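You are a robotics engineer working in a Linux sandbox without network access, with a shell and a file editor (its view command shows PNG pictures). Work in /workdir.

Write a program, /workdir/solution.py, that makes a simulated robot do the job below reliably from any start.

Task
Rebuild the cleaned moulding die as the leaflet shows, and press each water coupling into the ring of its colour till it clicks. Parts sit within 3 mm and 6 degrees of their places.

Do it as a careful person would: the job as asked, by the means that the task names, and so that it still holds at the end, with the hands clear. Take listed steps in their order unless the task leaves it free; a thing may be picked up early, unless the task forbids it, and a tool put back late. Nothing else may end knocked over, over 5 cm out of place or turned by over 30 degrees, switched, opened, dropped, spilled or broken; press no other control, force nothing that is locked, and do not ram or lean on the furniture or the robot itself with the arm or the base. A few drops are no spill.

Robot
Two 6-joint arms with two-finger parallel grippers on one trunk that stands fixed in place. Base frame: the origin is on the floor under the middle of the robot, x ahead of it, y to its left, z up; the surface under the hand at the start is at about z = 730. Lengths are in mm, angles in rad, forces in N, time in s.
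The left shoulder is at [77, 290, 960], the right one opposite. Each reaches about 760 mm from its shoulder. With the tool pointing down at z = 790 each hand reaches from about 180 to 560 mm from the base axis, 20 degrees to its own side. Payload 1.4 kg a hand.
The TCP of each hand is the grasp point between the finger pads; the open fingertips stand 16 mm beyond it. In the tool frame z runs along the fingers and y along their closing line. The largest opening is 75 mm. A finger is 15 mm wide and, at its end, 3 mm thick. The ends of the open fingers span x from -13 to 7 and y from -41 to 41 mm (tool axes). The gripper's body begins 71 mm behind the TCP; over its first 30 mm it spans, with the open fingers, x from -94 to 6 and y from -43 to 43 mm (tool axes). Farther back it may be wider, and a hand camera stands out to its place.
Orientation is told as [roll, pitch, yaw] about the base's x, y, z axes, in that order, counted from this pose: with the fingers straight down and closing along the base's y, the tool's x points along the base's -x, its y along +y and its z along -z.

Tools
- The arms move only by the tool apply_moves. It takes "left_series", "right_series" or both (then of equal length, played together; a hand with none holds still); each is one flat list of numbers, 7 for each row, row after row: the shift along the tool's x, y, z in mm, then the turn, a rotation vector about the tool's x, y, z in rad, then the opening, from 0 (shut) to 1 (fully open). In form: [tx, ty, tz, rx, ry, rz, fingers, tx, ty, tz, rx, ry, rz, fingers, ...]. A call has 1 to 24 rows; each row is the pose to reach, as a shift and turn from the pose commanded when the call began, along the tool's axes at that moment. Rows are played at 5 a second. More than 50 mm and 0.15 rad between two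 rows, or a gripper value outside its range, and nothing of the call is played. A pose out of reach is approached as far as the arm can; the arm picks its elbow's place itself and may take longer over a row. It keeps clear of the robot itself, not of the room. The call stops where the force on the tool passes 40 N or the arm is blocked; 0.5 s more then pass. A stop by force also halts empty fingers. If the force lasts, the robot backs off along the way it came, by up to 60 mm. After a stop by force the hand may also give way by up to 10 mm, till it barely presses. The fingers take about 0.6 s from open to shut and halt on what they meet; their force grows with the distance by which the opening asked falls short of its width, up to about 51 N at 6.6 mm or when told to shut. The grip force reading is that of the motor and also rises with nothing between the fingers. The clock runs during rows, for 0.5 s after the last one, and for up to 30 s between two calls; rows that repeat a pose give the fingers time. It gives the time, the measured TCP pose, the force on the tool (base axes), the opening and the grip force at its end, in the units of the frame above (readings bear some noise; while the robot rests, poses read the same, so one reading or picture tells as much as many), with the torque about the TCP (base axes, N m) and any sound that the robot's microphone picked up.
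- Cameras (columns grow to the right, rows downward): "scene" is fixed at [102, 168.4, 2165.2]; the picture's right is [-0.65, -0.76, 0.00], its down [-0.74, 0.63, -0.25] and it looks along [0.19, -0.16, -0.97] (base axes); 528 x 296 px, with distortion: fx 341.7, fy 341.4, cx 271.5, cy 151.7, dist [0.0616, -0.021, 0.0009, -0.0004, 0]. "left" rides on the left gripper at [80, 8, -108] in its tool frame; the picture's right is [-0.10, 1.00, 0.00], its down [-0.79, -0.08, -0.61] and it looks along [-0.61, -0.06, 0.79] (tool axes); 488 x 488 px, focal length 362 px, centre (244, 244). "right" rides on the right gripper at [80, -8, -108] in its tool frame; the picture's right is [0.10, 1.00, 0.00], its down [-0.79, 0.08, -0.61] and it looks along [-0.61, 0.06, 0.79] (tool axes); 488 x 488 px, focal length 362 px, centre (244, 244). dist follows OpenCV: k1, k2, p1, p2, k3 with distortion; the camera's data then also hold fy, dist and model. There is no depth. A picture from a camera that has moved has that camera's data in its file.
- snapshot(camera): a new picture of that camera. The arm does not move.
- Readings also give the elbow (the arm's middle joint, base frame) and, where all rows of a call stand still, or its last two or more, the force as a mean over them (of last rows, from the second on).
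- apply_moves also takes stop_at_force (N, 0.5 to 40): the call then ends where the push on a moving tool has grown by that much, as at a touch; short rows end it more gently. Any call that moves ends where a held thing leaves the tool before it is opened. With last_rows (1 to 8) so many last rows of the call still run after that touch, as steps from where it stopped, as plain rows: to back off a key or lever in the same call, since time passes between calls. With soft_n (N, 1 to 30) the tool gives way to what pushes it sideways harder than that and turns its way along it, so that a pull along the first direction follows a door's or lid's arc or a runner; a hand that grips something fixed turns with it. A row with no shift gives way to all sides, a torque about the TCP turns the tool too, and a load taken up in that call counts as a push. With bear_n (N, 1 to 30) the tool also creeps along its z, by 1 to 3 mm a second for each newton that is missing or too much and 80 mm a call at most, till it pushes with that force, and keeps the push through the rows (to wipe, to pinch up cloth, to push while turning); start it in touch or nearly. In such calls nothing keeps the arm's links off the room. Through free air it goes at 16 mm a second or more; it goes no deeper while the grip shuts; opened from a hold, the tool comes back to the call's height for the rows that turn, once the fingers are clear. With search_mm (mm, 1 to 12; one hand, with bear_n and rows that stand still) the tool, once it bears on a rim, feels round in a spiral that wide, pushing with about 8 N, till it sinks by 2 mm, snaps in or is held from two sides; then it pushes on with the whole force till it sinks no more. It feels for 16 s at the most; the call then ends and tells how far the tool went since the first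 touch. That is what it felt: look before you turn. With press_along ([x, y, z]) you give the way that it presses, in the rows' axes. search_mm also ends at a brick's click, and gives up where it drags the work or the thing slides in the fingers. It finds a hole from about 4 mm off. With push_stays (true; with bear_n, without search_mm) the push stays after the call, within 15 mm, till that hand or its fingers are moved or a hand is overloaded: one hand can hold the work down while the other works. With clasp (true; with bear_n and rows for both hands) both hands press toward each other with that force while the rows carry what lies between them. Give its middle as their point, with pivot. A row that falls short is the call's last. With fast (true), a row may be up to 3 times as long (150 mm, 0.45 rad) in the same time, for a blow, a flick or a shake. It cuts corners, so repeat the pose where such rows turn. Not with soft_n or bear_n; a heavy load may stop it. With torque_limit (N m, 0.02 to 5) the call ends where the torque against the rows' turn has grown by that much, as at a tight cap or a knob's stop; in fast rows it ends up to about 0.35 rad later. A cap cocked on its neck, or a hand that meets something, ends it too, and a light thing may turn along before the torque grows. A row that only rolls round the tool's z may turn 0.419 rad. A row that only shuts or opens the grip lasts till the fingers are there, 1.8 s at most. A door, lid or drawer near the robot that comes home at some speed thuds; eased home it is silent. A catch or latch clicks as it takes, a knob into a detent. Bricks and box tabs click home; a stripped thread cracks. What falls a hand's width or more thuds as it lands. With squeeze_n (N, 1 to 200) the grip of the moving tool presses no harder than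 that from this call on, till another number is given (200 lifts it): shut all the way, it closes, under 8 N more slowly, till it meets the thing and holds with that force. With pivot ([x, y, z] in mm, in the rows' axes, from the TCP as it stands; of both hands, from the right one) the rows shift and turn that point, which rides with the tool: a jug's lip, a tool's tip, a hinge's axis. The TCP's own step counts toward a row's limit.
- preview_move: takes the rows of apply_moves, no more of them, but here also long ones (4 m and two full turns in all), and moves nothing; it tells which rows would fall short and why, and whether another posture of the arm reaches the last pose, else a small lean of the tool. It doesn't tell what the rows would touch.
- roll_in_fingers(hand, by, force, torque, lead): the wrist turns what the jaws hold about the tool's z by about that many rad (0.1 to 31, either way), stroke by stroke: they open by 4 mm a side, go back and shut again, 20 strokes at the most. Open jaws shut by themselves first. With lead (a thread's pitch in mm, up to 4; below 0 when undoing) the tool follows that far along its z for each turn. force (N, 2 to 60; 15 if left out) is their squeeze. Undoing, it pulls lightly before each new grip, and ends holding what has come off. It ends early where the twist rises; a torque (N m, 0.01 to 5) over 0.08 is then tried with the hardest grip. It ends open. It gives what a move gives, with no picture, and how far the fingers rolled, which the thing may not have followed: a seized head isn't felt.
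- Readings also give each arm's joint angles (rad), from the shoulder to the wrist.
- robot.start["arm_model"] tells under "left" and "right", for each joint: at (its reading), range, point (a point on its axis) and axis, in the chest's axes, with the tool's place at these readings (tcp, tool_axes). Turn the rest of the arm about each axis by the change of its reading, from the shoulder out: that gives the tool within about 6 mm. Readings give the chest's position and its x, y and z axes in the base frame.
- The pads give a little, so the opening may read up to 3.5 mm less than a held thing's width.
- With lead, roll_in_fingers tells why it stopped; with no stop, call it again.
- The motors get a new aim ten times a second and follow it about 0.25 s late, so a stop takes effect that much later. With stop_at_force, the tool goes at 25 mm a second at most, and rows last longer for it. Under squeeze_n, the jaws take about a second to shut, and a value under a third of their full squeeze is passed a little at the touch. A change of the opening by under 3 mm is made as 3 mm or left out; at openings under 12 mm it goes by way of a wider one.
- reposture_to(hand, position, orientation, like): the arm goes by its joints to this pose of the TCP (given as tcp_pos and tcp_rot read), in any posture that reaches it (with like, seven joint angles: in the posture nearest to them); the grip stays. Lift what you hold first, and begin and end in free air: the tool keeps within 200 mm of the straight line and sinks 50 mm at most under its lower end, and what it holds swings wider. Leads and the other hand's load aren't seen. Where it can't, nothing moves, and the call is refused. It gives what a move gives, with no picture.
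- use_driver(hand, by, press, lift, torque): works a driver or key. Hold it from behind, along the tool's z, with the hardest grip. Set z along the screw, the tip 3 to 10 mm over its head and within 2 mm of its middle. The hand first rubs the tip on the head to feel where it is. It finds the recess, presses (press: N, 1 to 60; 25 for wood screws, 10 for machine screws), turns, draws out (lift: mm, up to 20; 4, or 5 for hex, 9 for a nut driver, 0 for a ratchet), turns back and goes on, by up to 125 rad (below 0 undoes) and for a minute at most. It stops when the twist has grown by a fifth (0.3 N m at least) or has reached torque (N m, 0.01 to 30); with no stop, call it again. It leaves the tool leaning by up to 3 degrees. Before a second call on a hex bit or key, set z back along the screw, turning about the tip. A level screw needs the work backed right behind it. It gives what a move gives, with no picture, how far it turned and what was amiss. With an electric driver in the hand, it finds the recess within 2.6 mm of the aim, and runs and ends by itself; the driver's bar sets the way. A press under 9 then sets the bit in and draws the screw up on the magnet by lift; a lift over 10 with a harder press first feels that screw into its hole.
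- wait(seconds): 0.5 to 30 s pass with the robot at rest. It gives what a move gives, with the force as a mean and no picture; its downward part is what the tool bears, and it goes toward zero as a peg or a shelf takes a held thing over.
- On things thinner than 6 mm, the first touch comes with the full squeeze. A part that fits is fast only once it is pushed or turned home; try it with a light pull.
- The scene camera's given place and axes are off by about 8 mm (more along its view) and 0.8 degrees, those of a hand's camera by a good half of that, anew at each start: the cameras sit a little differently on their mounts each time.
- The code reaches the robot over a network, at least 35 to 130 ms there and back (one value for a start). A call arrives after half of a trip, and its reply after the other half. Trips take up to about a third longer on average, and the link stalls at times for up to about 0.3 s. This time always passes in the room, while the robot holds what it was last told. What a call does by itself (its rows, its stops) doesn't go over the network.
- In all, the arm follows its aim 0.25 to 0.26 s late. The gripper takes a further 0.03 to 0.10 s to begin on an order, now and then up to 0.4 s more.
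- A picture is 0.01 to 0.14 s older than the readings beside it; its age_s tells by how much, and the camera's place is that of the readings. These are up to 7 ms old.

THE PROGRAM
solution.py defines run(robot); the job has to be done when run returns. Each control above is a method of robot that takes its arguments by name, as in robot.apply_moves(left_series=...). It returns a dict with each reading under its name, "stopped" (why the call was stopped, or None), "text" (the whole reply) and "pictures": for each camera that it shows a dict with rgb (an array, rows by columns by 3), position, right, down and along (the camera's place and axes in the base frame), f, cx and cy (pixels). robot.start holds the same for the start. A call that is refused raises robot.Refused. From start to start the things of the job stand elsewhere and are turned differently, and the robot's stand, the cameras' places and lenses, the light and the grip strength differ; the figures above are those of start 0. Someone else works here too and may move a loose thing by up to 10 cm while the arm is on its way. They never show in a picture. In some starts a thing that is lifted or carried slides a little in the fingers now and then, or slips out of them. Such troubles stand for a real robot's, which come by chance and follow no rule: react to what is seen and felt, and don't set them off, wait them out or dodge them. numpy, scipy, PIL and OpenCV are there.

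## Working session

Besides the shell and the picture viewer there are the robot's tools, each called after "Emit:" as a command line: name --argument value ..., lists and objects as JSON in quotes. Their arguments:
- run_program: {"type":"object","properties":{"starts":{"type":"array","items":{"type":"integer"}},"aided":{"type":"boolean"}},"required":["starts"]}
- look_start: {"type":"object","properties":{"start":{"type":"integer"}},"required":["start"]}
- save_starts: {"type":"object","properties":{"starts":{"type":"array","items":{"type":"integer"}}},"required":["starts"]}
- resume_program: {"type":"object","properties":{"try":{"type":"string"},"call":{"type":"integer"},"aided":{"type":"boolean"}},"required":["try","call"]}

Start 0 reads:
time: 0.0
left_tcp_pos: [307.9, 124.8, 966.6]
left_tcp_rot: [-0.011, 0.0, -0.002]
left_wrist_force: [-0.4, 0.2, -0.3]
left_ft_torque: [0.03, 0.02, 0.01]
left_finger_gap: 75.0
left_grip_force: 0.1
left_joint angles: [0.536, 0.257, 0.0, 1.587, 1.292, 1.562, 0.534]
left_elbow: [135.0, 255.8, 1215.2]
right_tcp_pos: [246.6, -479.4, 965.7]
right_tcp_rot: [-0.005, 0.005, 0.005]
right_wrist_force: [0.5, -0.7, 0.6]
right_ft_torque: [-0.02, -0.01, -0.01]
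right_finger_gap: 75.0
right_grip_force: 0.2
right_joint angles: [-0.658, 0.079, 0.0, 1.801, 1.262, 1.578, -0.663]
right_elbow: [92.0, -325.0, 1222.9]
chest position: [-0.2, -0.1, 960.0]
chest axes: [[1.0, 0.0004, 0.0], [-0.0004, 1.0, 0.0], [0.0, 0.0, 1.0]]
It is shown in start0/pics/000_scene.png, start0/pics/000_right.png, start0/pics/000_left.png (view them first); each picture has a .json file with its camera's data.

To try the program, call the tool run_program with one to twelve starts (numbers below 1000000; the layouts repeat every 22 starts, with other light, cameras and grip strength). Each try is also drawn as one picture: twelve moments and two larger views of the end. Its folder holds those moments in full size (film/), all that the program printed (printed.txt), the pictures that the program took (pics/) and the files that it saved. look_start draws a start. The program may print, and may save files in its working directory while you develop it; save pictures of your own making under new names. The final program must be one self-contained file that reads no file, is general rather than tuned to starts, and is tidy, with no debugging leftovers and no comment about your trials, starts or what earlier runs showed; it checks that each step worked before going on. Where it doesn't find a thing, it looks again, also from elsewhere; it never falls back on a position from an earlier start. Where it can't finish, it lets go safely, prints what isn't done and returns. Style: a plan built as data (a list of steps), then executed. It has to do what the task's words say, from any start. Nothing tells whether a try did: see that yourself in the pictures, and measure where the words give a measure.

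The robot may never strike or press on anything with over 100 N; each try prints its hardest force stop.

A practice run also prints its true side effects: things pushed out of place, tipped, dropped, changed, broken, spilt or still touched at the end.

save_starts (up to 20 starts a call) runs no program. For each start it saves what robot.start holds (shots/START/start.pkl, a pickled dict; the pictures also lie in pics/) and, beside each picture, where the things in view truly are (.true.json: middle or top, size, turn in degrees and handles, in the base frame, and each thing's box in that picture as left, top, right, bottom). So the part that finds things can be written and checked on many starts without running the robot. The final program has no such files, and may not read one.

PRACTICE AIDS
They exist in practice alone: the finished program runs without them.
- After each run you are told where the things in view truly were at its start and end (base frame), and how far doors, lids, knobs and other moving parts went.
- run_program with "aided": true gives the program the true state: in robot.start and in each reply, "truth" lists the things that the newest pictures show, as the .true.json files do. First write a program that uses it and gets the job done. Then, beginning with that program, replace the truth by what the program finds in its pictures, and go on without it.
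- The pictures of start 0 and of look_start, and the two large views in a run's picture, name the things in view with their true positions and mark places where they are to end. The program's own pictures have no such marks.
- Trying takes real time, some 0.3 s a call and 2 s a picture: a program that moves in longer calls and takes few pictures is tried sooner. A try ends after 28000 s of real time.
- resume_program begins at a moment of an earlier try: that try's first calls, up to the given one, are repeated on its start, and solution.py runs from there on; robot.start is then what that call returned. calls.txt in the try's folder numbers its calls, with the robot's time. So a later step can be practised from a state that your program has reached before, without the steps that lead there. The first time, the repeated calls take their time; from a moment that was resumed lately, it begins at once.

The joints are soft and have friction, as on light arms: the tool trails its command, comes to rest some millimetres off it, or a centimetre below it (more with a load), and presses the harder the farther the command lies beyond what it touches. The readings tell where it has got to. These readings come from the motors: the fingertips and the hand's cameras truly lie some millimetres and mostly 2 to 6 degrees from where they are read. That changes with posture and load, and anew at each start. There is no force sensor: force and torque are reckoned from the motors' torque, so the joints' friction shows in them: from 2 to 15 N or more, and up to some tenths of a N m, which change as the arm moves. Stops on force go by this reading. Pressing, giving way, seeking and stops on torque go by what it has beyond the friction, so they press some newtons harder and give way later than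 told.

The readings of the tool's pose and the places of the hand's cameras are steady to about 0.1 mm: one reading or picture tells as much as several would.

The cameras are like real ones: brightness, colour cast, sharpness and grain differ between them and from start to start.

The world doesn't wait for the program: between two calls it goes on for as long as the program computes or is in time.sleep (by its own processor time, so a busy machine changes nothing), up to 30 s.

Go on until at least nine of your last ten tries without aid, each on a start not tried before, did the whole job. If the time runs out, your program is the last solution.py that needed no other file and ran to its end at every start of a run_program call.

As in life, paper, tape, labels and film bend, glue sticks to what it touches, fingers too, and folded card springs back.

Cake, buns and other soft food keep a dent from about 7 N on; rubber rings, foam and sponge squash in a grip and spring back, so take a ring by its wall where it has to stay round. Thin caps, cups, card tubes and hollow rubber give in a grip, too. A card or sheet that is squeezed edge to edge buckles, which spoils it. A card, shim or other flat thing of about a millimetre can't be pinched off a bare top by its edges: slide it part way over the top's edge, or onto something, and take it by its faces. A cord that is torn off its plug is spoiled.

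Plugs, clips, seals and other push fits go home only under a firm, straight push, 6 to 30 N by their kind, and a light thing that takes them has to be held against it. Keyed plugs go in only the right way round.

```bash
cd /workdir; ls -laR . | head -50; cat start0/pics/*.json; nproc; free -g; python3 -c "import cv2, numpy, scipy; print(cv2.__version__, numpy.__version__, scipy.__version__)"; python3 --version
```

```text
.:
total 16
drwxr-xr-x  4 agent agent 4096 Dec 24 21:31 .
drwxr-xr-x 22 root  root  4096 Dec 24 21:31 ..
drwxr-xr-x  2 agent agent 4096 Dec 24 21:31 pics
drwxr-xr-x  3 agent agent 4096 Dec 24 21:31 start0

./pics:
total 8
drwxr-xr-x 2 agent agent 4096 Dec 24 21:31 .
drwxr-xr-x 4 agent agent 4096 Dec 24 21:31 ..

./start0:
total 12
drwxr-xr-x 3 agent agent 4096 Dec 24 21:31 .
drwxr-xr-x 4 agent agent 4096 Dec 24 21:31 ..
drwxr-xr-x 2 agent agent 4096 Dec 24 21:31 pics

./start0/pics:
total 932
drwxr-xr-x 2 agent agent   4096 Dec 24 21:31 .
drwxr-xr-x 3 agent agent   4096 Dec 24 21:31 ..
-rw-r--r-- 1 agent agent    195 Jan  1  1970 000_left.json
-rw-r--r-- 1 agent agent 372324 Jan  1  1970 000_left.png
-rw-r--r-- 1 agent agent    196 Jan  1  1970 000_right.json
-rw-r--r-- 1 agent agent 304630 Jan  1  1970 000_right.png
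-rw-r--r-- 1 agent agent    275 Jan  1  1970 000_scene.json
-rw-r--r-- 1 agent agent 251335 Jan  1  1970 000_scene.png
{"position": [228.8, 133.8, 1073.8], "right": [0.0991, 0.995, -0.0118], "down": [0.7871, -0.0711, 0.6127], "along": [0.6088, -0.07, -0.7902], "f": 361.6, "cx": 244.0, "cy": 244.0, "age_s": 0.044}{"position": [166.6, -488.6, 1073.8], "right": [-0.1032, 0.9947, -0.0051], "down": [0.7901, 0.085, 0.607], "along": [0.6042, 0.0586, -0.7947], "f": 361.6, "cx": 244.0, "cy": 244.0, "age_s": 0.046}{"position": [102.0, 168.4, 2165.2], "right": [-0.6481, -0.7615, 0.0], "down": [-0.7377, 0.6279, -0.2481], "along": [0.1889, -0.1608, -0.9687], "f": 341.7, "cx": 271.5, "cy": 151.7, "fy": 341.4, "dist": [0.0616, -0.021, 0.0009, -0.0004, 0], "model": "radial", "age_s": 0.066}2
               total        used        free      shared  buff/cache   available
Mem:               3           0           3           0           0           3
Swap:              0           0           0
4.12.0 2.3.5 1.16.1
Python 3.13.15
```

View /workdir/start0/pics/000_scene.png

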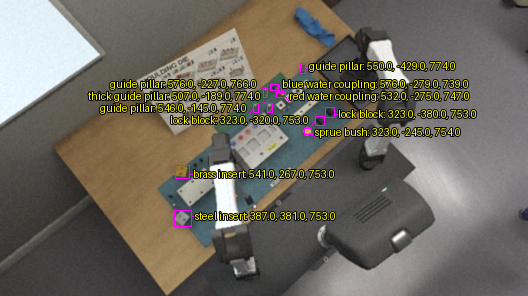

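View /workdir/start0/pics/000_right.png

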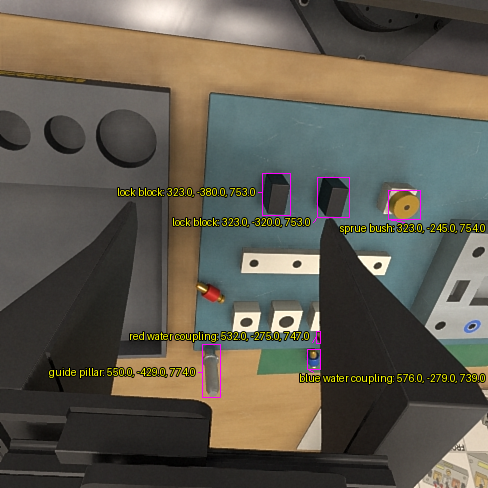

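View /workdir/start0/pics/000_left.png

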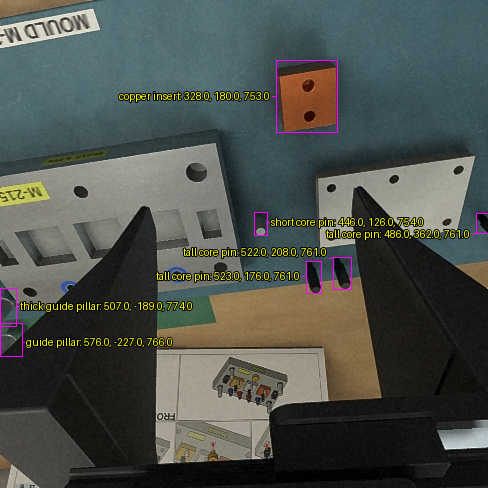

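Emit:
save_starts --starts '[0,1,2,3,4,5,6,7,8,9,10,11,12,13,14,15,16,17,18,19]'

```text
shots/0: start.pkl, pics/000_scene.true.json, pics/000_right.true.json, pics/000_left.true.json
shots/1: start.pkl, pics/000_scene.true.json, pics/000_right.true.json, pics/000_left.true.json
shots/2: start.pkl, pics/000_scene.true.json, pics/000_right.true.json, pics/000_left.true.json
shots/3: start.pkl, pics/000_scene.true.json, pics/000_right.true.json, pics/000_left.true.json
shots/4: start.pkl, pics/000_scene.true.json, pics/000_right.true.json, pics/000_left.true.json
shots/5: start.pkl, pics/000_scene.true.json, pics/000_right.true.json, pics/000_left.true.json
shots/6: start.pkl, pics/000_scene.true.json, pics/000_right.true.json, pics/000_left.true.json
shots/7: start.pkl, pics/000_scene.true.json, pics/000_right.true.json, pics/000_left.true.json
shots/8: start.pkl, pics/000_scene.true.json, pics/000_right.true.json, pics/000_left.true.json
shots/9: start.pkl, pics/000_scene.true.json, pics/000_right.true.json, pics/000_left.true.json
shots/10: start.pkl, pics/000_scene.true.json, pics/000_right.true.json, pics/000_left.true.json
shots/11: start.pkl, pics/000_scene.true.json, pics/000_right.true.json, pics/000_left.true.json
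shots/12: start.pkl, pics/000_scene.true.json, pics/000_right.true.json, pics/000_left.true.json
shots/13: start.pkl, pics/000_scene.true.json, pics/000_right.true.json, pics/000_left.true.json
shots/14: start.pkl, pics/000_scene.true.json, pics/000_right.true.json, pics/000_left.true.json
shots/15: start.pkl, pics/000_scene.true.json, pics/000_right.true.json, pics/000_left.true.json
shots/16: start.pkl, pics/000_scene.true.json, pics/000_right.true.json, pics/000_left.true.json
shots/17: start.pkl, pics/000_scene.true.json, pics/000_right.true.json, pics/000_left.true.json
shots/18: start.pkl, pics/000_scene.true.json, pics/000_right.true.json, pics/000_left.true.json
shots/19: start.pkl, pics/000_scene.true.json, pics/000_right.true.json, pics/000_left.true.json
```

Emit:
look_start --start 1

```text
time: 0.0
left_tcp_pos: [334.4, 262.4, 965.5]
left_tcp_rot: [-0.005, 0.002, 0.002]
left_wrist_force: [0.5, -1.3, 0.9]
left_ft_torque: [0.02, 0.02, 0.0]
left_finger_gap: 75.0
left_grip_force: 0.0
left_joint angles: [0.115, 0.187, 0.0, 1.677, 1.278, 1.566, 0.117]
left_elbow: [129.1, 292.1, 1218.9]
right_tcp_pos: [289.6, -421.1, 965.1]
right_tcp_rot: [-0.01, 0.002, -0.004]
right_wrist_force: [-0.9, 0.2, 1.1]
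right_ft_torque: [0.02, 0.0, 0.01]
right_finger_gap: 75.0
right_grip_force: 0.0
right_joint angles: [-0.412, 0.101, 0.0, 1.778, 1.258, 1.581, -0.408]
right_elbow: [103.1, -319.0, 1222.8]
chest position: [-0.1, 0.1, 959.8]
chest axes: [[1.0, 0.0004, 0.0], [-0.0004, 1.0, 0.0], [0.0, 0.0, 1.0]]
pictures: runs/002_start1/pics/000_scene.png, runs/002_start1/pics/000_right.png, runs/002_start1/pics/000_left.png
```

```bash
cd /workdir; ls -R shots/0 runs; python3 -c "
import json
for c in ['scene','left','right']:
    d=json.load(open(f'shots/0/pics/000_{c}.true.json'))
    print(c, type(d))
    for t in (d if isinstance(d,list) else d.items()): print('  ',t)
"; python3 -c "
import pickle
d=pickle.load(open('shots/0/start.pkl','rb'))
for k,v in d.items():
    if k=='pictures':
        for c,p in v.items(): print(c,{a:(b if a!='rgb' else b.shape) for a,b in p.items()})
    else: print(k,':',v)
"
```

```text
runs:
002_start1

runs/002_start1:
pics

runs/002_start1/pics:
000_left.json
000_left.png
000_right.json
000_right.png
000_scene.json
000_scene.png

shots/0:
pics
start.pkl

shots/0/pics:
000_left.json
000_left.png
000_left.true.json
000_right.json
000_right.png
000_right.true.json
000_scene.json
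000_scene.png
000_scene.true.json
scene <class 'dict'>
   ('time_s', 0.0)
   ('things', [{'name': 'copper insert', 'centre': [328.0, 180.0, 753.0], 'size': [44.0, 44.0, 30.0], 'yaw': -90.0, 'tilt': 0, 'foot_top_z': [738.0, 768.0]}, {'name': 'short core pin', 'centre': [446.0, 126.0, 754.0], 'size': [12.0, 12.0, 33.0], 'yaw': 155.0, 'tilt': 0, 'foot_top_z': [738.0, 771.0]}, {'name': 'tall core pin', 'centre': [486.0, 362.0, 761.0], 'size': [12.0, 12.0, 47.0], 'yaw': 138.0, 'tilt': 0, 'foot_top_z': [738.0, 785.0]}, {'name': 'steel insert', 'centre': [387.0, 381.0, 753.0], 'size': [44.0, 44.0, 30.0], 'yaw': 103.0, 'tilt': 0, 'foot_top_z': [738.0, 768.0], 'box': [174, 210, 191, 226]}, {'name': 'tall core pin', 'centre': [523.0, 176.0, 761.0], 'size': [12.0, 12.0, 47.0], 'yaw': -25.0, 'tilt': 0, 'foot_top_z': [738.0, 785.0]}, {'name': 'brass insert', 'centre': [541.0, 267.0, 753.0], 'size': [44.0, 44.0, 30.0], 'yaw': 38.0, 'tilt': 0, 'foot_top_z': [738.0, 768.0], 'box': [175, 165, 189, 178]}, {'name': 'tall core pin', 'centre': [522.0, 208.0, 761.0], 'size': [12.0, 12.0, 47.0], 'yaw': 151.0, 'tilt': 0, 'foot_top_z': [738.0, 785.0]}, {'name': 'thick guide pillar', 'centre': [507.0, -189.0, 774.0], 'size': [25.0, 25.0, 72.0], 'yaw': -173.0, 'tilt': 0, 'foot_top_z': [738.0, 810.0], 'box': [267, 103, 272, 112]}, {'name': 'guide pillar', 'centre': [546.0, -145.0, 774.0], 'size': [21.0, 21.0, 72.0], 'yaw': -105.0, 'tilt': 0, 'foot_top_z': [738.0, 810.0], 'box': [253, 103, 258, 112]}, {'name': 'guide pillar', 'centre': [576.0, -227.0, 766.0], 'size': [21.0, 21.0, 72.0], 'yaw': -102.0, 'tilt': 0, 'foot_top_z': [730.0, 802.0], 'box': [263, 88, 267, 97]}, {'name': 'guide pillar', 'centre': [550.0, -429.0, 774.0], 'size': [21.0, 21.0, 72.0], 'yaw': 8.0, 'tilt': 0, 'foot_top_z': [738.0,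 810.0], 'box': [300, 63, 305, 73]}, {'name': 'lock block', 'centre': [323.0, -320.0, 753.0], 'size': [18.0, 32.0, 30.0], 'yaw': -90.0, 'tilt': 0, 'foot_top_z': [738.0, 768.0], 'box': [315, 116, 324, 125]}, {'name': 'lock block', 'centre': [323.0, -380.0, 753.0], 'size': [18.0, 32.0, 30.0], 'yaw': -90.0, 'tilt': 0, 'foot_top_z': [738.0, 768.0], 'box': [325, 107, 334, 117]}, {'name': 'sprue bush', 'centre': [323.0, -245.0, 754.0], 'size': [28.0, 28.0, 31.0], 'yaw': -90.0, 'tilt': 0, 'foot_top_z': [739.0, 770.0], 'box': [304, 128, 311, 134]}, {'name': 'blue water coupling', 'centre': [576.0, -279.0, 739.0], 'size': [17.0, 17.0, 38.0], 'yaw': -47.0, 'tilt': 97, 'foot_top_z': [727.0, 752.0], 'box': [270, 84, 278, 90]}, {'name': 'red water coupling', 'centre': [532.0, -275.0, 747.0], 'size': [17.0, 17.0, 38.0], 'yaw': 126.0, 'tilt': 90, 'foot_top_z': [735.0, 759.0], 'box': [276, 92, 285, 97]}])
left <class 'dict'>
   ('time_s', 0.0)
   ('things', [{'name': 'copper insert', 'centre': [328.0, 180.0, 753.0], 'size': [44.0, 44.0, 30.0], 'yaw': -90.0, 'tilt': 0, 'foot_top_z': [738.0, 768.0], 'box': [276, 60, 337, 132]}, {'name': 'short core pin', 'centre': [446.0, 126.0, 754.0], 'size': [12.0, 12.0, 33.0], 'yaw': 155.0, 'tilt': 0, 'foot_top_z': [738.0, 771.0], 'box': [254, 212, 267, 235]}, {'name': 'tall core pin', 'centre': [486.0, 362.0, 761.0], 'size': [12.0, 12.0, 47.0], 'yaw': 138.0, 'tilt': 0, 'foot_top_z': [738.0, 785.0], 'box': [476, 213, 488, 233]}, {'name': 'steel insert', 'centre': [387.0, 381.0, 753.0], 'size': [44.0, 44.0, 30.0], 'yaw': 103.0, 'tilt': 0, 'foot_top_z': [738.0, 768.0]}, {'name': 'tall core pin', 'centre': [523.0, 176.0, 761.0], 'size': [12.0, 12.0, 47.0], 'yaw': -25.0, 'tilt': 0, 'foot_top_z': [738.0, 785.0], 'box': [306, 261, 321, 293]}, {'name': 'brass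 insert', 'centre': [541.0, 267.0, 753.0], 'size': [44.0, 44.0, 30.0], 'yaw': 38.0, 'tilt': 0, 'foot_top_z': [738.0, 768.0]}, {'name': 'tall core pin', 'centre': [522.0, 208.0, 761.0], 'size': [12.0, 12.0, 47.0], 'yaw': 151.0, 'tilt': 0, 'foot_top_z': [738.0, 785.0], 'box': [333, 257, 351, 289]}, {'name': 'thick guide pillar', 'centre': [507.0, -189.0, 774.0], 'size': [25.0, 25.0, 72.0], 'yaw': -173.0, 'tilt': 0, 'foot_top_z': [738.0, 810.0], 'box': [0, 288, 16, 326]}, {'name': 'guide pillar', 'centre': [546.0, -145.0, 774.0], 'size': [21.0, 21.0, 72.0], 'yaw': -105.0, 'tilt': 0, 'foot_top_z': [738.0, 810.0]}, {'name': 'guide pillar', 'centre': [576.0, -227.0, 766.0], 'size': [21.0, 21.0, 72.0], 'yaw': -102.0, 'tilt': 0, 'foot_top_z': [730.0, 802.0], 'box': [0, 323, 22, 356]}, {'name': 'guide pillar', 'centre': [550.0, -429.0, 774.0], 'size': [21.0, 21.0, 72.0], 'yaw': 8.0, 'tilt': 0, 'foot_top_z': [738.0, 810.0]}, {'name': 'lock block', 'centre': [323.0, -320.0, 753.0], 'size': [18.0, 32.0, 30.0], 'yaw': -90.0, 'tilt': 0, 'foot_top_z': [738.0, 768.0]}, {'name': 'lock block', 'centre': [323.0, -380.0, 753.0], 'size': [18.0, 32.0, 30.0], 'yaw': -90.0, 'tilt': 0, 'foot_top_z': [738.0, 768.0]}, {'name': 'sprue bush', 'centre': [323.0, -245.0, 754.0], 'size': [28.0, 28.0, 31.0], 'yaw': -90.0, 'tilt': 0, 'foot_top_z': [739.0, 770.0]}, {'name': 'blue water coupling', 'centre': [576.0, -279.0, 739.0], 'size': [17.0, 17.0, 38.0], 'yaw': -47.0, 'tilt': 97, 'foot_top_z': [727.0, 752.0]}, {'name': 'red water coupling', 'centre': [532.0, -275.0, 747.0], 'size': [17.0, 17.0, 38.0], 'yaw': 126.0, 'tilt': 90, 'foot_top_z': [735.0, 759.0]}])
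right <class 'dict'>
   ('time_s', 0.0)
   ('things', [{'name': 'copper insert', 'centre': [328.0, 180.0, 753.0], 'size': [44.0, 44.0, 30.0], 'yaw': -90.0, 'tilt': 0, 'foot_top_z': [738.0, 768.0]}, {'name': 'short core pin', 'centre': [446.0, 126.0, 754.0], 'size': [12.0, 12.0, 33.0], 'yaw': 155.0, 'tilt': 0, 'foot_top_z': [738.0, 771.0]}, {'name': 'tall core pin', 'centre': [486.0, 362.0, 761.0], 'size': [12.0, 12.0, 47.0], 'yaw': 138.0, 'tilt': 0, 'foot_top_z': [738.0, 785.0]}, {'name': 'steel insert', 'centre': [387.0, 381.0, 753.0], 'size': [44.0, 44.0, 30.0], 'yaw': 103.0, 'tilt': 0, 'foot_top_z': [738.0, 768.0]}, {'name': 'tall core pin', 'centre': [523.0, 176.0, 761.0], 'size': [12.0, 12.0, 47.0], 'yaw': -25.0, 'tilt': 0, 'foot_top_z': [738.0, 785.0]}, {'name': 'brass insert', 'centre': [541.0, 267.0, 753.0], 'size': [44.0, 44.0, 30.0], 'yaw': 38.0, 'tilt': 0, 'foot_top_z': [738.0, 768.0]}, {'name': 'tall core pin', 'centre': [522.0, 208.0, 761.0], 'size': [12.0, 12.0, 47.0], 'yaw': 151.0, 'tilt': 0, 'foot_top_z': [738.0, 785.0]}, {'name': 'thick guide pillar', 'centre': [507.0, -189.0, 774.0], 'size': [25.0, 25.0, 72.0], 'yaw': -173.0, 'tilt': 0, 'foot_top_z': [738.0, 810.0]}, {'name': 'guide pillar', 'centre': [546.0, -145.0, 774.0], 'size': [21.0, 21.0, 72.0], 'yaw': -105.0, 'tilt': 0, 'foot_top_z': [738.0, 810.0]}, {'name': 'guide pillar', 'centre': [576.0, -227.0, 766.0], 'size': [21.0, 21.0, 72.0], 'yaw': -102.0, 'tilt': 0, 'foot_top_z': [730.0, 802.0]}, {'name': 'guide pillar', 'centre': [550.0, -429.0, 774.0], 'size': [21.0, 21.0, 72.0], 'yaw': 8.0, 'tilt': 0, 'foot_top_z': [738.0, 810.0], 'box': [202, 344, 220, 397]}, {'name': 'lock block', 'centre': [323.0, -320.0, 753.0], 'size': [18.0, 32.0, 30.0], 'yaw': -90.0, 'tilt': 0, 'foot_top_z': [738.0, 768.0],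 'box': [317, 177, 349, 217]}, {'name': 'lock block', 'centre': [323.0, -380.0, 753.0], 'size': [18.0, 32.0, 30.0], 'yaw': -90.0, 'tilt': 0, 'foot_top_z': [738.0, 768.0], 'box': [262, 173, 290, 215]}, {'name': 'sprue bush', 'centre': [323.0, -245.0, 754.0], 'size': [28.0, 28.0, 31.0], 'yaw': -90.0, 'tilt': 0, 'foot_top_z': [739.0, 770.0], 'box': [388, 190, 420, 219]}, {'name': 'blue water coupling', 'centre': [576.0, -279.0, 739.0], 'size': [17.0, 17.0, 38.0], 'yaw': -47.0, 'tilt': 97, 'foot_top_z': [727.0, 752.0], 'box': [307, 349, 320, 369]}, {'name': 'red water coupling', 'centre': [532.0, -275.0, 747.0], 'size': [17.0, 17.0, 38.0], 'yaw': 126.0, 'tilt': 90, 'foot_top_z': [735.0, 759.0], 'box': [316, 331, 320, 343]}])
stopped : None
text : time: 0.0
left_tcp_pos: [307.9, 124.8, 966.6]
left_tcp_rot: [-0.011, 0.0, -0.002]
left_wrist_force: [-0.4, 0.2, -0.3]
left_ft_torque: [0.03, 0.02, 0.01]
left_finger_gap: 75.0
left_grip_force: 0.1
left_joint angles: [0.536, 0.257, 0.0, 1.587, 1.292, 1.562, 0.534]
left_elbow: [135.0, 255.8, 1215.2]
right_tcp_pos: [246.6, -479.4, 965.7]
right_tcp_rot: [-0.005, 0.005, 0.005]
right_wrist_force: [0.5, -0.7, 0.6]
right_ft_torque: [-0.02, -0.01, -0.01]
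right_finger_gap: 75.0
right_grip_force: 0.2
right_joint angles: [-0.658, 0.079, 0.0, 1.801, 1.262, 1.578, -0.663]
right_elbow: [92.0, -325.0, 1222.9]
chest position: [-0.2, -0.1, 960.0]
chest axes: [[1.0, 0.0004, 0.0], [-0.0004, 1.0, 0.0], [0.0, 0.0, 1.0]]
time : 0.0
left_tcp_pos : [307.9, 124.8, 966.6]
left_tcp_rot : [-0.011, 0.0, -0.002]
left_wrist_force : [-0.4, 0.2, -0.3]
left_ft_torque : [0.03, 0.02, 0.01]
left_finger_gap : 75.0
left_grip_force : 0.1
left_joint angles : [0.536, 0.257, 0.0, 1.587, 1.292, 1.562, 0.534]
left_elbow : [135.0, 255.8, 1215.2]
right_tcp_pos : [246.6, -479.4, 965.7]
right_tcp_rot : [-0.005, 0.005, 0.005]
right_wrist_force : [0.5, -0.7, 0.6]
right_ft_torque : [-0.02, -0.01, -0.01]
right_finger_gap : 75.0
right_grip_force : 0.2
right_joint angles : [-0.658, 0.079, 0.0, 1.801, 1.262, 1.578, -0.663]
right_elbow : [92.0, -325.0, 1222.9]
chest position : [-0.2, -0.1, 960.0]
chest axes : [[1.0, 0.0004, 0.0], [-0.0004, 1.0, 0.0], [0.0, 0.0, 1.0]]
scene {'position': array([ 102. ,  168.4, 2165.2]), 'right': array([-0.6481, -0.7615,  0.    ]), 'down': array([-0.7377,  0.6279, -0.2481]), 'along': array([ 0.1889, -0.1608, -0.9687]), 'f': 341.7, 'cx': 271.5, 'cy': 151.7, 'fy': 341.4, 'dist': array([ 0.0616, -0.021 ,  0.0009, -0.0004,  0.    ]), 'model': 'radial', 'age_s': 0.066, 'rgb': (296, 528, 3)}
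right {'position': array([ 166.6, -488.6, 1073.8]), 'right': array([-0.1032,  0.9947, -0.0051]), 'down': array([0.7901, 0.085 , 0.607 ]), 'along': array([ 0.6042,  0.0586, -0.7947]), 'f': 361.6, 'cx': 244.0, 'cy': 244.0, 'age_s': 0.046, 'rgb': (488, 488, 3)}
left {'position': array([ 228.8,  133.8, 1073.8]), 'right': array([ 0.0991,  0.995 , -0.0118]), 'down': array([ 0.7871, -0.0711,  0.6127]), 'along': array([ 0.6088, -0.07  , -0.7902]), 'f': 361.6, 'cx': 244.0, 'cy': 244.0, 'age_s': 0.044, 'rgb': (488, 488, 3)}
arm_model : {'left': {'at': [0.53634, 0.25674, 0.0, 1.58703, 1.29224, 1.5619, 0.53407], 'range': [[-2.58309, 3.01942], [-1.53589, 2.05949], [0.0, 0.0], [0.03491, 3.05433], [-1.53589, 1.53589], [0.03491, 3.10669], [-2.05949, 2.05949]], 'point': [[60.0, 300.0, -40.9], [77.2, 289.8, 0.0], [77.2, 289.8, 0.0], [134.8, 255.5, 255.4], [351.5, 126.7, 247.1], [385.8, 106.3, 173.3], [351.9, 126.1, 137.8]], 'axis': [[0.0, 0.0, -1.0], [0.5109, 0.8596, 0.0], [0.0, 0.0, 0.0], [0.5109, 0.8596, 0.0], [0.5109, 0.8596, 0.0], [0.8596, -0.5109, 0.0057], [-0.0004, 0.0105, 0.9999]], 'slides': [False, False, False, False, False, False, False], 'tcp': [307.9, 124.9, 6.8], 'tool_axes': [[-1.0, 0.0022, -0.0004], [0.0022, 0.9999, -0.0105], [0.0004, -0.0105, -0.9999]]}, 'right': {'at': [-0.65747, 0.07871, 0.0, 1.80153, 1.26257, 1.57778, -0.66235], 'range': [[-2.58309, 3.01942], [-1.53589, 2.05949], [0.0, 0.0], [0.03491, 3.05433], [-1.53589, 1.53589], [0.03491, 3.10669], [-2.05949, 2.05949]], 'point': [[60.0, -300.0, -40.9], [75.8, -312.2, 0.0], [75.8, -312.2, 0.0], [92.3, -324.9, 263.2], [291.5, -478.7, 245.7], [322.6, -502.8, 171.7], [291.2, -478.8, 136.4]], 'axis': [[0.0, 0.0, 1.0], [0.6111, 0.7916, 0.0], [0.0, 0.0, 0.0], [0.6111, 0.7916, 0.0], [0.6111, 0.7916, 0.0], [-0.7916, 0.6111, 0.0012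], [-0.0052, -0.0048, -1.0]], 'slides': [False, False, False, False, False, False, False], 'tcp': [246.5, -479.6, 5.7], 'tool_axes': [[-1.0, -0.005, 0.0052], [-0.005, 1.0, -0.0048], [-0.0052, -0.0048, -1.0]]}}
```

View /workdir/runs/002_start1/pics/000_scene.png

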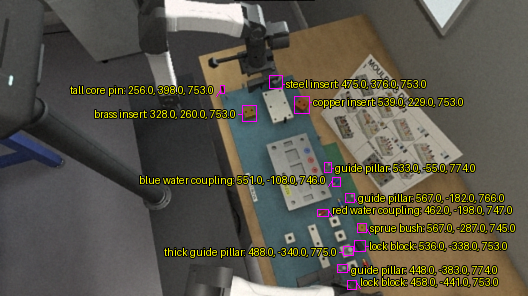

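```bash
cd /workdir; python3 -c "
import json,pickle
for s in range(20):
    d=json.load(open(f'shots/{s}/pics/000_scene.true.json'))
    st=pickle.load(open(f'shots/{s}/start.pkl','rb'))
    print('start',s,'L',st['left_tcp_pos'],'R',st['right_tcp_pos'],'cam',st['pictures']['scene']['position'],st['pictures']['scene']['rgb'].shape, st['pictures']['scene']['f'], st['pictures']['left']['rgb'].shape, st['pictures']['left']['f'])
    print('   '+'; '.join(f\"{t['name'].replace(' insert','').replace('guide ','').replace('water ','').replace('core ','')} {[int(x) for x in t['centre']]} y{int(t['yaw'])}\"+(f\" T{t['tilt']}\" if t['tilt'] else '') for t in sorted(d['things'],key=lambda t:t['name'])))
"
```

```text
start 0 L [307.9, 124.8, 966.6] R [246.6, -479.4, 965.7] cam [ 102.   168.4 2165.2] (296, 528, 3) 341.7 (488, 488, 3) 361.6
   blue coupling [576, -279, 739] y-47 T97; brass [541, 267, 753] y38; copper [328, 180, 753] y-90; pillar [546, -145, 774] y-105; pillar [576, -227, 766] y-102; pillar [550, -429, 774] y8; lock block [323, -320, 753] y-90; lock block [323, -380, 753] y-90; red coupling [532, -275, 747] y126 T90; short pin [446, 126, 754] y155; sprue bush [323, -245, 754] y-90; steel [387, 381, 753] y103; tall pin [486, 362, 761] y138; tall pin [523, 176, 761] y-25; tall pin [522, 208, 761] y151; thick pillar [507, -189, 774] y-173
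start 1 L [334.4, 262.4, 965.5] R [289.6, -421.1, 965.1] cam [ 221.3 -321.1 1809.8] (296, 528, 3) 302.2 (488, 488, 3) 361.6
   blue coupling [551, -108, 746] y-60 T91; brass [328, 260, 753] y-90; copper [539, 229, 753] y35; pillar [533, -55, 774] y-96; pillar [567, -182, 766] y-12; pillar [448, -383, 774] y-118; lock block [536, -338, 753] y8; lock block [458, -441, 753] y-53; red coupling [462, -198, 747] y-75 T90; short pin [341, 388, 754] y11; sprue bush [567, -287, 745] y115; steel [475, 376, 753] y-156; tall pin [411, 361, 761] y-29; tall pin [452, 180, 761] y-5; tall pin [256, 398, 753] y-88; thick pillar [488, -340, 775] y-90
start 2 L [333.1, 206.2, 966.2] R [291.6, -417.1, 961.6] cam [ -15.  -152.7 1799.2] (296, 528, 3) 399.7 (488, 488, 3) 361.6
   blue coupling [494, -243, 747] y-6 T90; brass [493, 227, 753] y-164; copper [278, 230, 753] y-90; pillar [503, -285, 774] y-70; pillar [475, -157, 774] y0; pillar [473, -384, 774] y162; lock block [273, -270, 753] y-90; lock block [507, -346, 753] y-90; short pin [307, 423, 754] y-50; short pin [235, 408, 754] y-12; short pin [391, 201, 754] y152; sprue bush [273, -195, 754] y-90; steel [482, 415, 753] y45; tall pin [397, 433, 761] y-12; tall pin [362, 468, 736] y0 T90; thick pillar [407, -248, 774] y53
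start 3 L [312.5, 119.4, 966.2] R [261.0, -466.6, 964.6] cam [ 186.7    3.6 1857.1] (296, 528, 3) 347.2 (488, 488, 3) 361.6
   brass [448, 336, 753] y8; copper [328, 130, 753] y-90; pillar [449, -347, 774] y-62; pillar [605, -87, 740] y-88 T93; pillar [531, -443, 774] y-128; lock block [441, -408, 753] y10; lock block [457, -509, 750] y-148 T24; short pin [448, 289, 754] y-55; short pin [395, 348, 746] y157; short pin [482, 105, 754] y148; sprue bush [465, -301, 756] y13 T7; steel [328, 290, 753] y-90; tall pin [424, 123, 761] y131; tall pin [585, 215, 736] y-96 T90; tall pin [565, 294, 753] y-137; thick pillar [537, -225, 774] y109
start 4 L [351.3, 272.2, 966.0] R [286.5, -423.9, 963.4] cam [ 115.8 -254.2 2162.6] (296, 528, 3) 382.2 (488, 488, 3) 361.6
   blue coupling [549, -164, 757] y175; blue coupling [589, -263, 746] y51 T90; brass [525, 496, 752] y8 T19; copper [378, 280, 753] y-90; pillar [665, -164, 766] y-10; pillar [482, -96, 774] y66; pillar [546, -336, 774] y-141; lock block [373, -220, 753] y-90; lock block [373, -280, 753] y-90; red coupling [539, -98, 747] y-154 T90; red coupling [502, -337, 746] y-66 T90; short pin [558, 248, 754] y-77; sprue bush [589, -92, 753] y-86; steel [617, 327, 751] y68 T14; tall pin [280, 209, 753] y-10; thick pillar [505, -233, 774] y-23
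start 5 L [247.3, 112.9, 1025.5] R [349.8, -180.5, 966.0] cam [ 105.3 -949.1 1186.5] (296, 528, 3) 399.7 (488, 488, 3) 361.6
   brass [415, 161, 753] y-169; copper [486, 162, 753] y1; pillar [532, -149, 766] y-175; pillar [486, -156, 774] y12; pillar [382, -460, 766] y-95; lock block [483, -263, 753] y-158; lock block [402, -398, 753] y-21; short pin [205, 360, 754] y32; short pin [366, 389, 754] y178; short pin [513, 392, 746] y-127; sprue bush [273, -245, 754] y-90; steel [278, 340, 753] y-90; tall pin [480, 217, 761] y-15; tall pin [442, 344, 761] y93; tall pin [505, 95, 761] y-92; thick pillar [556, -250, 766] y44
start 6 L [289.3, 168.6, 1009.4] R [273.2, -445.6, 964.8] cam [  41.8 -230.6 1830.4] (296, 528, 3) 399.7 (488, 488, 3) 361.6
   blue coupling [383, -206, 746] y-1 T90; brass [477, 402, 753] y-152; copper [278, 230, 753] y-90; pillar [489, -27, 774] y63; pillar [500, -160, 774] y72; pillar [504, -453, 740] y4 T93; lock block [500, -297, 753] y125; lock block [412, -364, 753] y-98; short pin [489, 338, 754] y-142; short pin [478, 199, 754] y162; sprue bush [383, -147, 753] y48; steel [200, 438, 753] y11; tall pin [433, 215, 761] y-72; tall pin [516, 209, 753] y-179; tall pin [536, 127, 736] y90 T90; thick pillar [387, -284, 774] y-85
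start 7 L [343.7, 195.4, 966.0] R [283.3, -433.7, 991.8] cam [  67.7   -2.8 2168.3] (296, 528, 3) 399.7 (488, 488, 3) 361.6
   blue coupling [489, -265, 746] y-31 T90; brass [613, 401, 752] y-123 T15; copper [487, 446, 752] y-143 T15; pillar [502, -138, 774] y42; pillar [583, -238, 774] y69; pillar [570, -364, 774] y44; lock block [373, -270, 753] y-90; lock block [373, -330, 753] y-90; short pin [361, 494, 736] y-103 T90; short pin [537, 218, 754] y75; sprue bush [591, -37, 753] y-159; steel [577, 321, 753] y117; tall pin [494, 193, 761] y122; tall pin [594, 221, 761] y-166; tall pin [585, 160, 761] y118; thick pillar [578, -301, 774] y37
start 8 L [272.1, 447.3, 962.9] R [334.0, -210.4, 966.3] cam [ 167.9 -339.7 1797.4] (296, 528, 3) 290.6 (488, 488, 3) 361.6
   blue coupling [516, -340, 746] y3 T90; brass [328, 210, 753] y-90; copper [527, 149, 753] y52; pillar [520, -284, 774] y80; pillar [524, -376, 774] y175; pillar [522, -489, 774] y9; lock block [598, -271, 745] y83; lock block [548, -438, 753] y131; short pin [552, 220, 744] y93 T90; short pin [324, 336, 754] y-146; sprue bush [323, -295, 754] y-90; steel [464, 352, 751] y-133 T12; tall pin [549, 53, 761] y-70; tall pin [486, 86, 761] y10; tall pin [527, 233, 761] y142; thick pillar [459, -365, 774] y138
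start 9 L [306.4, 250.9, 965.9] R [289.1, -422.3, 989.1] cam [  52.8 -214.  1787.1] (296, 528, 3) 387.2 (488, 488, 3) 361.6
   brass [513, 234, 753] y165; copper [541, 433, 753] y100; pillar [531, -286, 774] y-109; pillar [567, -243, 766] y-126; pillar [539, -395, 774] y-133; lock block [323, -270, 753] y-90; lock block [458, -388, 753] y71; short pin [466, 432, 754] y95; short pin [319, 434, 754] y-50; short pin [443, 170, 754] y-79; sprue bush [545, -165, 753] y-166; steel [414, 425, 753] y7; tall pin [537, 186, 761] y2; tall pin [244, 416, 761] y133; tall pin [523, 345, 761] y-42; thick pillar [447, -227, 774] y113
start 10 L [367.1, 205.5, 966.5] R [319.6, -92.3, 966.0] cam [ 258.1  308.6 1847.1] (296, 528, 3) 245.8 (488, 488, 3) 361.6
   blue coupling [580, -215, 746] y91 T90; brass [520, 487, 753] y-56; copper [378, 280, 753] y-90; pillar [585, 4, 774] y-88; pillar [595, -87, 774] y163; pillar [573, -376, 763] y175 T51; lock block [492, -139, 753] y-122; lock block [373, -280, 753] y-90; short pin [267, 440, 736] y103 T90; short pin [518, 247, 754] y-14; short pin [594, 485, 754] y17; sprue bush [521, -88, 753] y5; steel [405, 500, 751] y25 T13; tall pin [592, 409, 761] y-179; tall pin [485, 261, 761] y-42; thick pillar [650, -50, 766] y-97
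start 11 L [304.4, 251.5, 965.8] R [301.1, -398.2, 963.6] cam [ 114.5 -133.8 1804.9] (296, 528, 3) 371.1 (488, 488, 3) 361.6
   brass [529, 383, 753] y60; copper [328, 280, 753] y-90; pillar [539, -67, 774] y176; pillar [567, -109, 766] y121; pillar [554, -303, 774] y128; lock block [443, -208, 753] y105; lock block [431, -329, 753] y114; short pin [510, 246, 754] y122; short pin [421, 463, 754] y-48; short pin [511, 310, 754] y-41; sprue bush [323, -145, 754] y-90; steel [350, 488, 753] y67; tall pin [496, 497, 753] y81; tall pin [485, 459, 761] y44; tall pin [540, 331, 761] y35; thick pillar [488, -240, 775] y-90
start 12 L [251.4, 471.4, 1015.4] R [270.5, -451.9, 963.6] cam [ 237.1  163.2 1849.7] (296, 528, 3) 282.7 (488, 488, 3) 361.6
   blue coupling [545, -204, 746] y102 T90; brass [505, 384, 753] y-177; copper [586, 174, 753] y48; pillar [619, -228, 766] y-88; pillar [594, -148, 774] y7; pillar [484, -420, 774] y-17; lock block [373, -320, 753] y-90; lock block [533, -445, 753] y-159; short pin [601, 316, 754] y-155; short pin [323, 363, 754] y-77; sprue bush [373, -245, 754] y-90; steel [378, 340, 753] y-90; tall pin [593, 353, 761] y177; tall pin [614, 80, 753] y-80; tall pin [367, 399, 753] y-147; thick pillar [646, -117, 766] y153
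start 13 L [331.9, 281.8, 966.1] R [302.3, -400.2, 964.1] cam [ -13.1  383.4 2125.7] (296, 528, 3) 363.2 (488, 488, 3) 361.6
   blue coupling [518, -83, 746] y-8 T90; brass [451, 495, 752] y52 T16; copper [532, 314, 753] y-99; pillar [583, -216, 766] y-119; pillar [584, -71, 766] y-139; pillar [484, -324, 774] y-165; lock block [323, -220, 753] y-90; lock block [323, -280, 753] y-90; red coupling [546, -147, 747] y-163 T90; red coupling [424, -341, 747] y121 T90; short pin [545, 220, 754] y-163; short pin [554, 482, 754] y100; sprue bush [564, -18, 745] y-47; steel [328, 440, 753] y-90; tall pin [399, 460, 761] y-149; thick pillar [450, -242, 774] y127
start 14 L [306.8, 250.3, 965.9] R [288.9, -419.3, 962.9] cam [ 216.8  355.4 1783. ] (296, 528, 3) 274.5 (488, 488, 3) 361.6
   blue coupling [437, -105, 747] y63 T90; brass [431, 482, 753] y149; copper [328, 280, 753] y-90; pillar [621, 17, 740] y90 T93; pillar [552, 72, 774] y73; pillar [482, -339, 774] y-96; lock block [589, -184, 746] y81 T90; lock block [365, -360, 745] y90; red coupling [548, -81, 746] y-61 T90; short pin [486, 259, 754] y-147; sprue bush [445, -213, 753] y84; steel [537, 369, 753] y-110; tall pin [555, 293, 761] y-164; tall pin [496, 469, 761] y-32; tall pin [538, 213, 761] y-177; thick pillar [615, -162, 766] y-127
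start 15 L [299.3, 148.7, 965.8] R [263.9, -462.9, 964.6] cam [ 145.8 -342.  2149.2] (296, 528, 3) 399.7 (488, 488, 3) 361.6
   blue coupling [504, -285, 746] y36 T90; brass [513, 137, 753] y99; copper [378, 180, 753] y-90; pillar [553, -193, 774] y-116; pillar [593, -244, 774] y110; pillar [547, -440, 774] y148; lock block [493, -191, 753] y110; lock block [492, -433, 753] y-10; red coupling [605, -309, 747] y-7 T90; short pin [560, 227, 754] y33; sprue bush [603, -352, 753] y-36; steel [482, 397, 752] y-49 T14; tall pin [549, 355, 761] y-116; tall pin [572, 308, 744] y-93 T90; tall pin [573, 194, 761] y36; thick pillar [538, -340, 775] y-90
start 16 L [316.5, 288.7, 965.4] R [307.7, -376.1, 963.7] cam [  25.2   97.  2178.2] (296, 528, 3) 399.7 (488, 488, 3) 361.6
   blue coupling [622, -171, 739] y-4 T90; brass [328, 410, 753] y-90; copper [328, 330, 753] y-90; pillar [529, -110, 774] y-43; pillar [454, -163, 774] y174; pillar [526, -216, 774] y171; lock block [323, -170, 753] y-90; lock block [323, -230, 753] y-90; short pin [515, 309, 754] y-24; short pin [514, 484, 754] y-69; sprue bush [501, -47, 753] y131; steel [381, 529, 753] y-117; tall pin [517, 344, 761] y58; tall pin [546, 209, 761] y12; tall pin [276, 510, 761] y148; thick pillar [582, -52, 766] y-79
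start 17 L [298.0, 150.1, 966.4] R [257.9, -465.3, 997.6] cam [ 103.5 -250.1 1857.7] (296, 528, 3) 381.6 (488, 488, 3) 361.6
   blue coupling [449, -238, 747] y25 T90; brass [328, 210, 753] y-90; copper [328, 130, 753] y-90; pillar [542, -93, 774] y-128; pillar [597, -148, 766] y-60; pillar [622, -438, 740] y106 T93; lock block [323, -370, 753] y-90; lock block [457, -452, 753] y164; short pin [553, 164, 754] y-90; short pin [524, 238, 754] y-109; short pin [578, 32, 736] y-91 T90; sprue bush [486, -388, 756] y87; tall pin [515, 174, 761] y56; tall pin [542, 86, 761] y149; tall pin [287, 334, 761] y62; thick pillar [594, -284, 766] y156
start 18 L [360.9, 209.4, 966.3] R [275.6, -448.6, 964.0] cam [ 144.1 -126.4 1839.5] (296, 528, 3) 399.7 (488, 488, 3) 361.6
   blue coupling [570, -144, 740] y2 T76; brass [328, 260, 753] y-90; copper [570, 122, 751] y-139 T12; pillar [520, -207, 774] y123; pillar [428, -203, 774] y18; pillar [551, -459, 766] y100; lock block [323, -320, 753] y-90; lock block [450, -446, 753] y3; short pin [498, 384, 754] y-108; short pin [465, 182, 755] y-19 T6; sprue bush [539, -87, 753] y-118; steel [291, 372, 753] y-78; tall pin [443, 134, 761] y175; tall pin [476, 130, 761] y-149; tall pin [381, 362, 761] y-74; thick pillar [521, -353, 774] y-170
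start 19 L [344.2, 288.3, 966.0] R [295.6, -412.4, 987.5] cam [ 165.9  -56.8 1874.8] (296, 528, 3) 399.7 (488, 488, 3) 361.6
   blue coupling [408, -140, 758] y-90; brass [328, 410, 753] y-90; copper [528, 370, 753] y5; pillar [605, -9, 766] y108; pillar [491, -55, 774] y-10; pillar [554, -215, 774] y120; lock block [568, -146, 750] y-81 T29; lock block [450, -298, 753] y127; short pin [553, 209, 754] y133; short pin [472, 306, 754] y-88; short pin [420, 289, 754] y148; sprue bush [436, -64, 753] y171; steel [240, 526, 753] y-46; tall pin [557, 316, 761] y168; tall pin [548, 249, 761] y174; thick pillar [609, -64, 766] y-25
```

```bash
cd /workdir; mkdir -p v; cat > tl.py <<'E'
import pickle, cv2, numpy as np, json
def load(s): return pickle.load(open(f'/workdir/shots/{s}/start.pkl','rb'))
def save(name,rgb,k=1):
    if k!=1: rgb=cv2.resize(rgb,None,fx=k,fy=k,interpolation=cv2.INTER_CUBIC)
    cv2.imwrite(f'/workdir/v/{name}.png',rgb[...,::-1])
def project(p,P):
    P=np.asarray(P,float); d=P-p['position']
    x=d@p['right'];y=d@p['down'];z=d@p['along']
    x=x/z;y=y/z
    if 'dist' in p:
        k1,k2,p1,p2,k3=p['dist'];r2=x*x+y*y;f=1+k1*r2+k2*r2**2+k3*r2**3
        x,y=x*f+2*p1*x*y+p2*(r2+2*x*x),y*f+p1*(r2+2*y*y)+2*p2*x*y
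    return np.stack([p['cx']+p['f']*x,p['cy']+p.get('fy',p['f'])*y],-1)
def ortho(p,z,x0,x1,y0,y1,k):
    X,Y=np.meshgrid(np.arange(x1,x0,-1/k),np.arange(y1,y0,-1/k),indexing='ij')
    uv=project(p,np.stack([X,Y,np.full_like(X,z)],-1)).astype(np.float32)
    return cv2.remap(p['rgb'],uv[...,0],uv[...,1],cv2.INTER_CUBIC)
E
python3 -c "
from tl import *
ims=[ortho(load(s)['pictures']['scene'],740,200,900,-600,600,0.65) for s in range(6)]
save('o',np.vstack([np.hstack(ims[i:i+2]) for i in (0,2,4)]))
"
```

```text
(no output)
```

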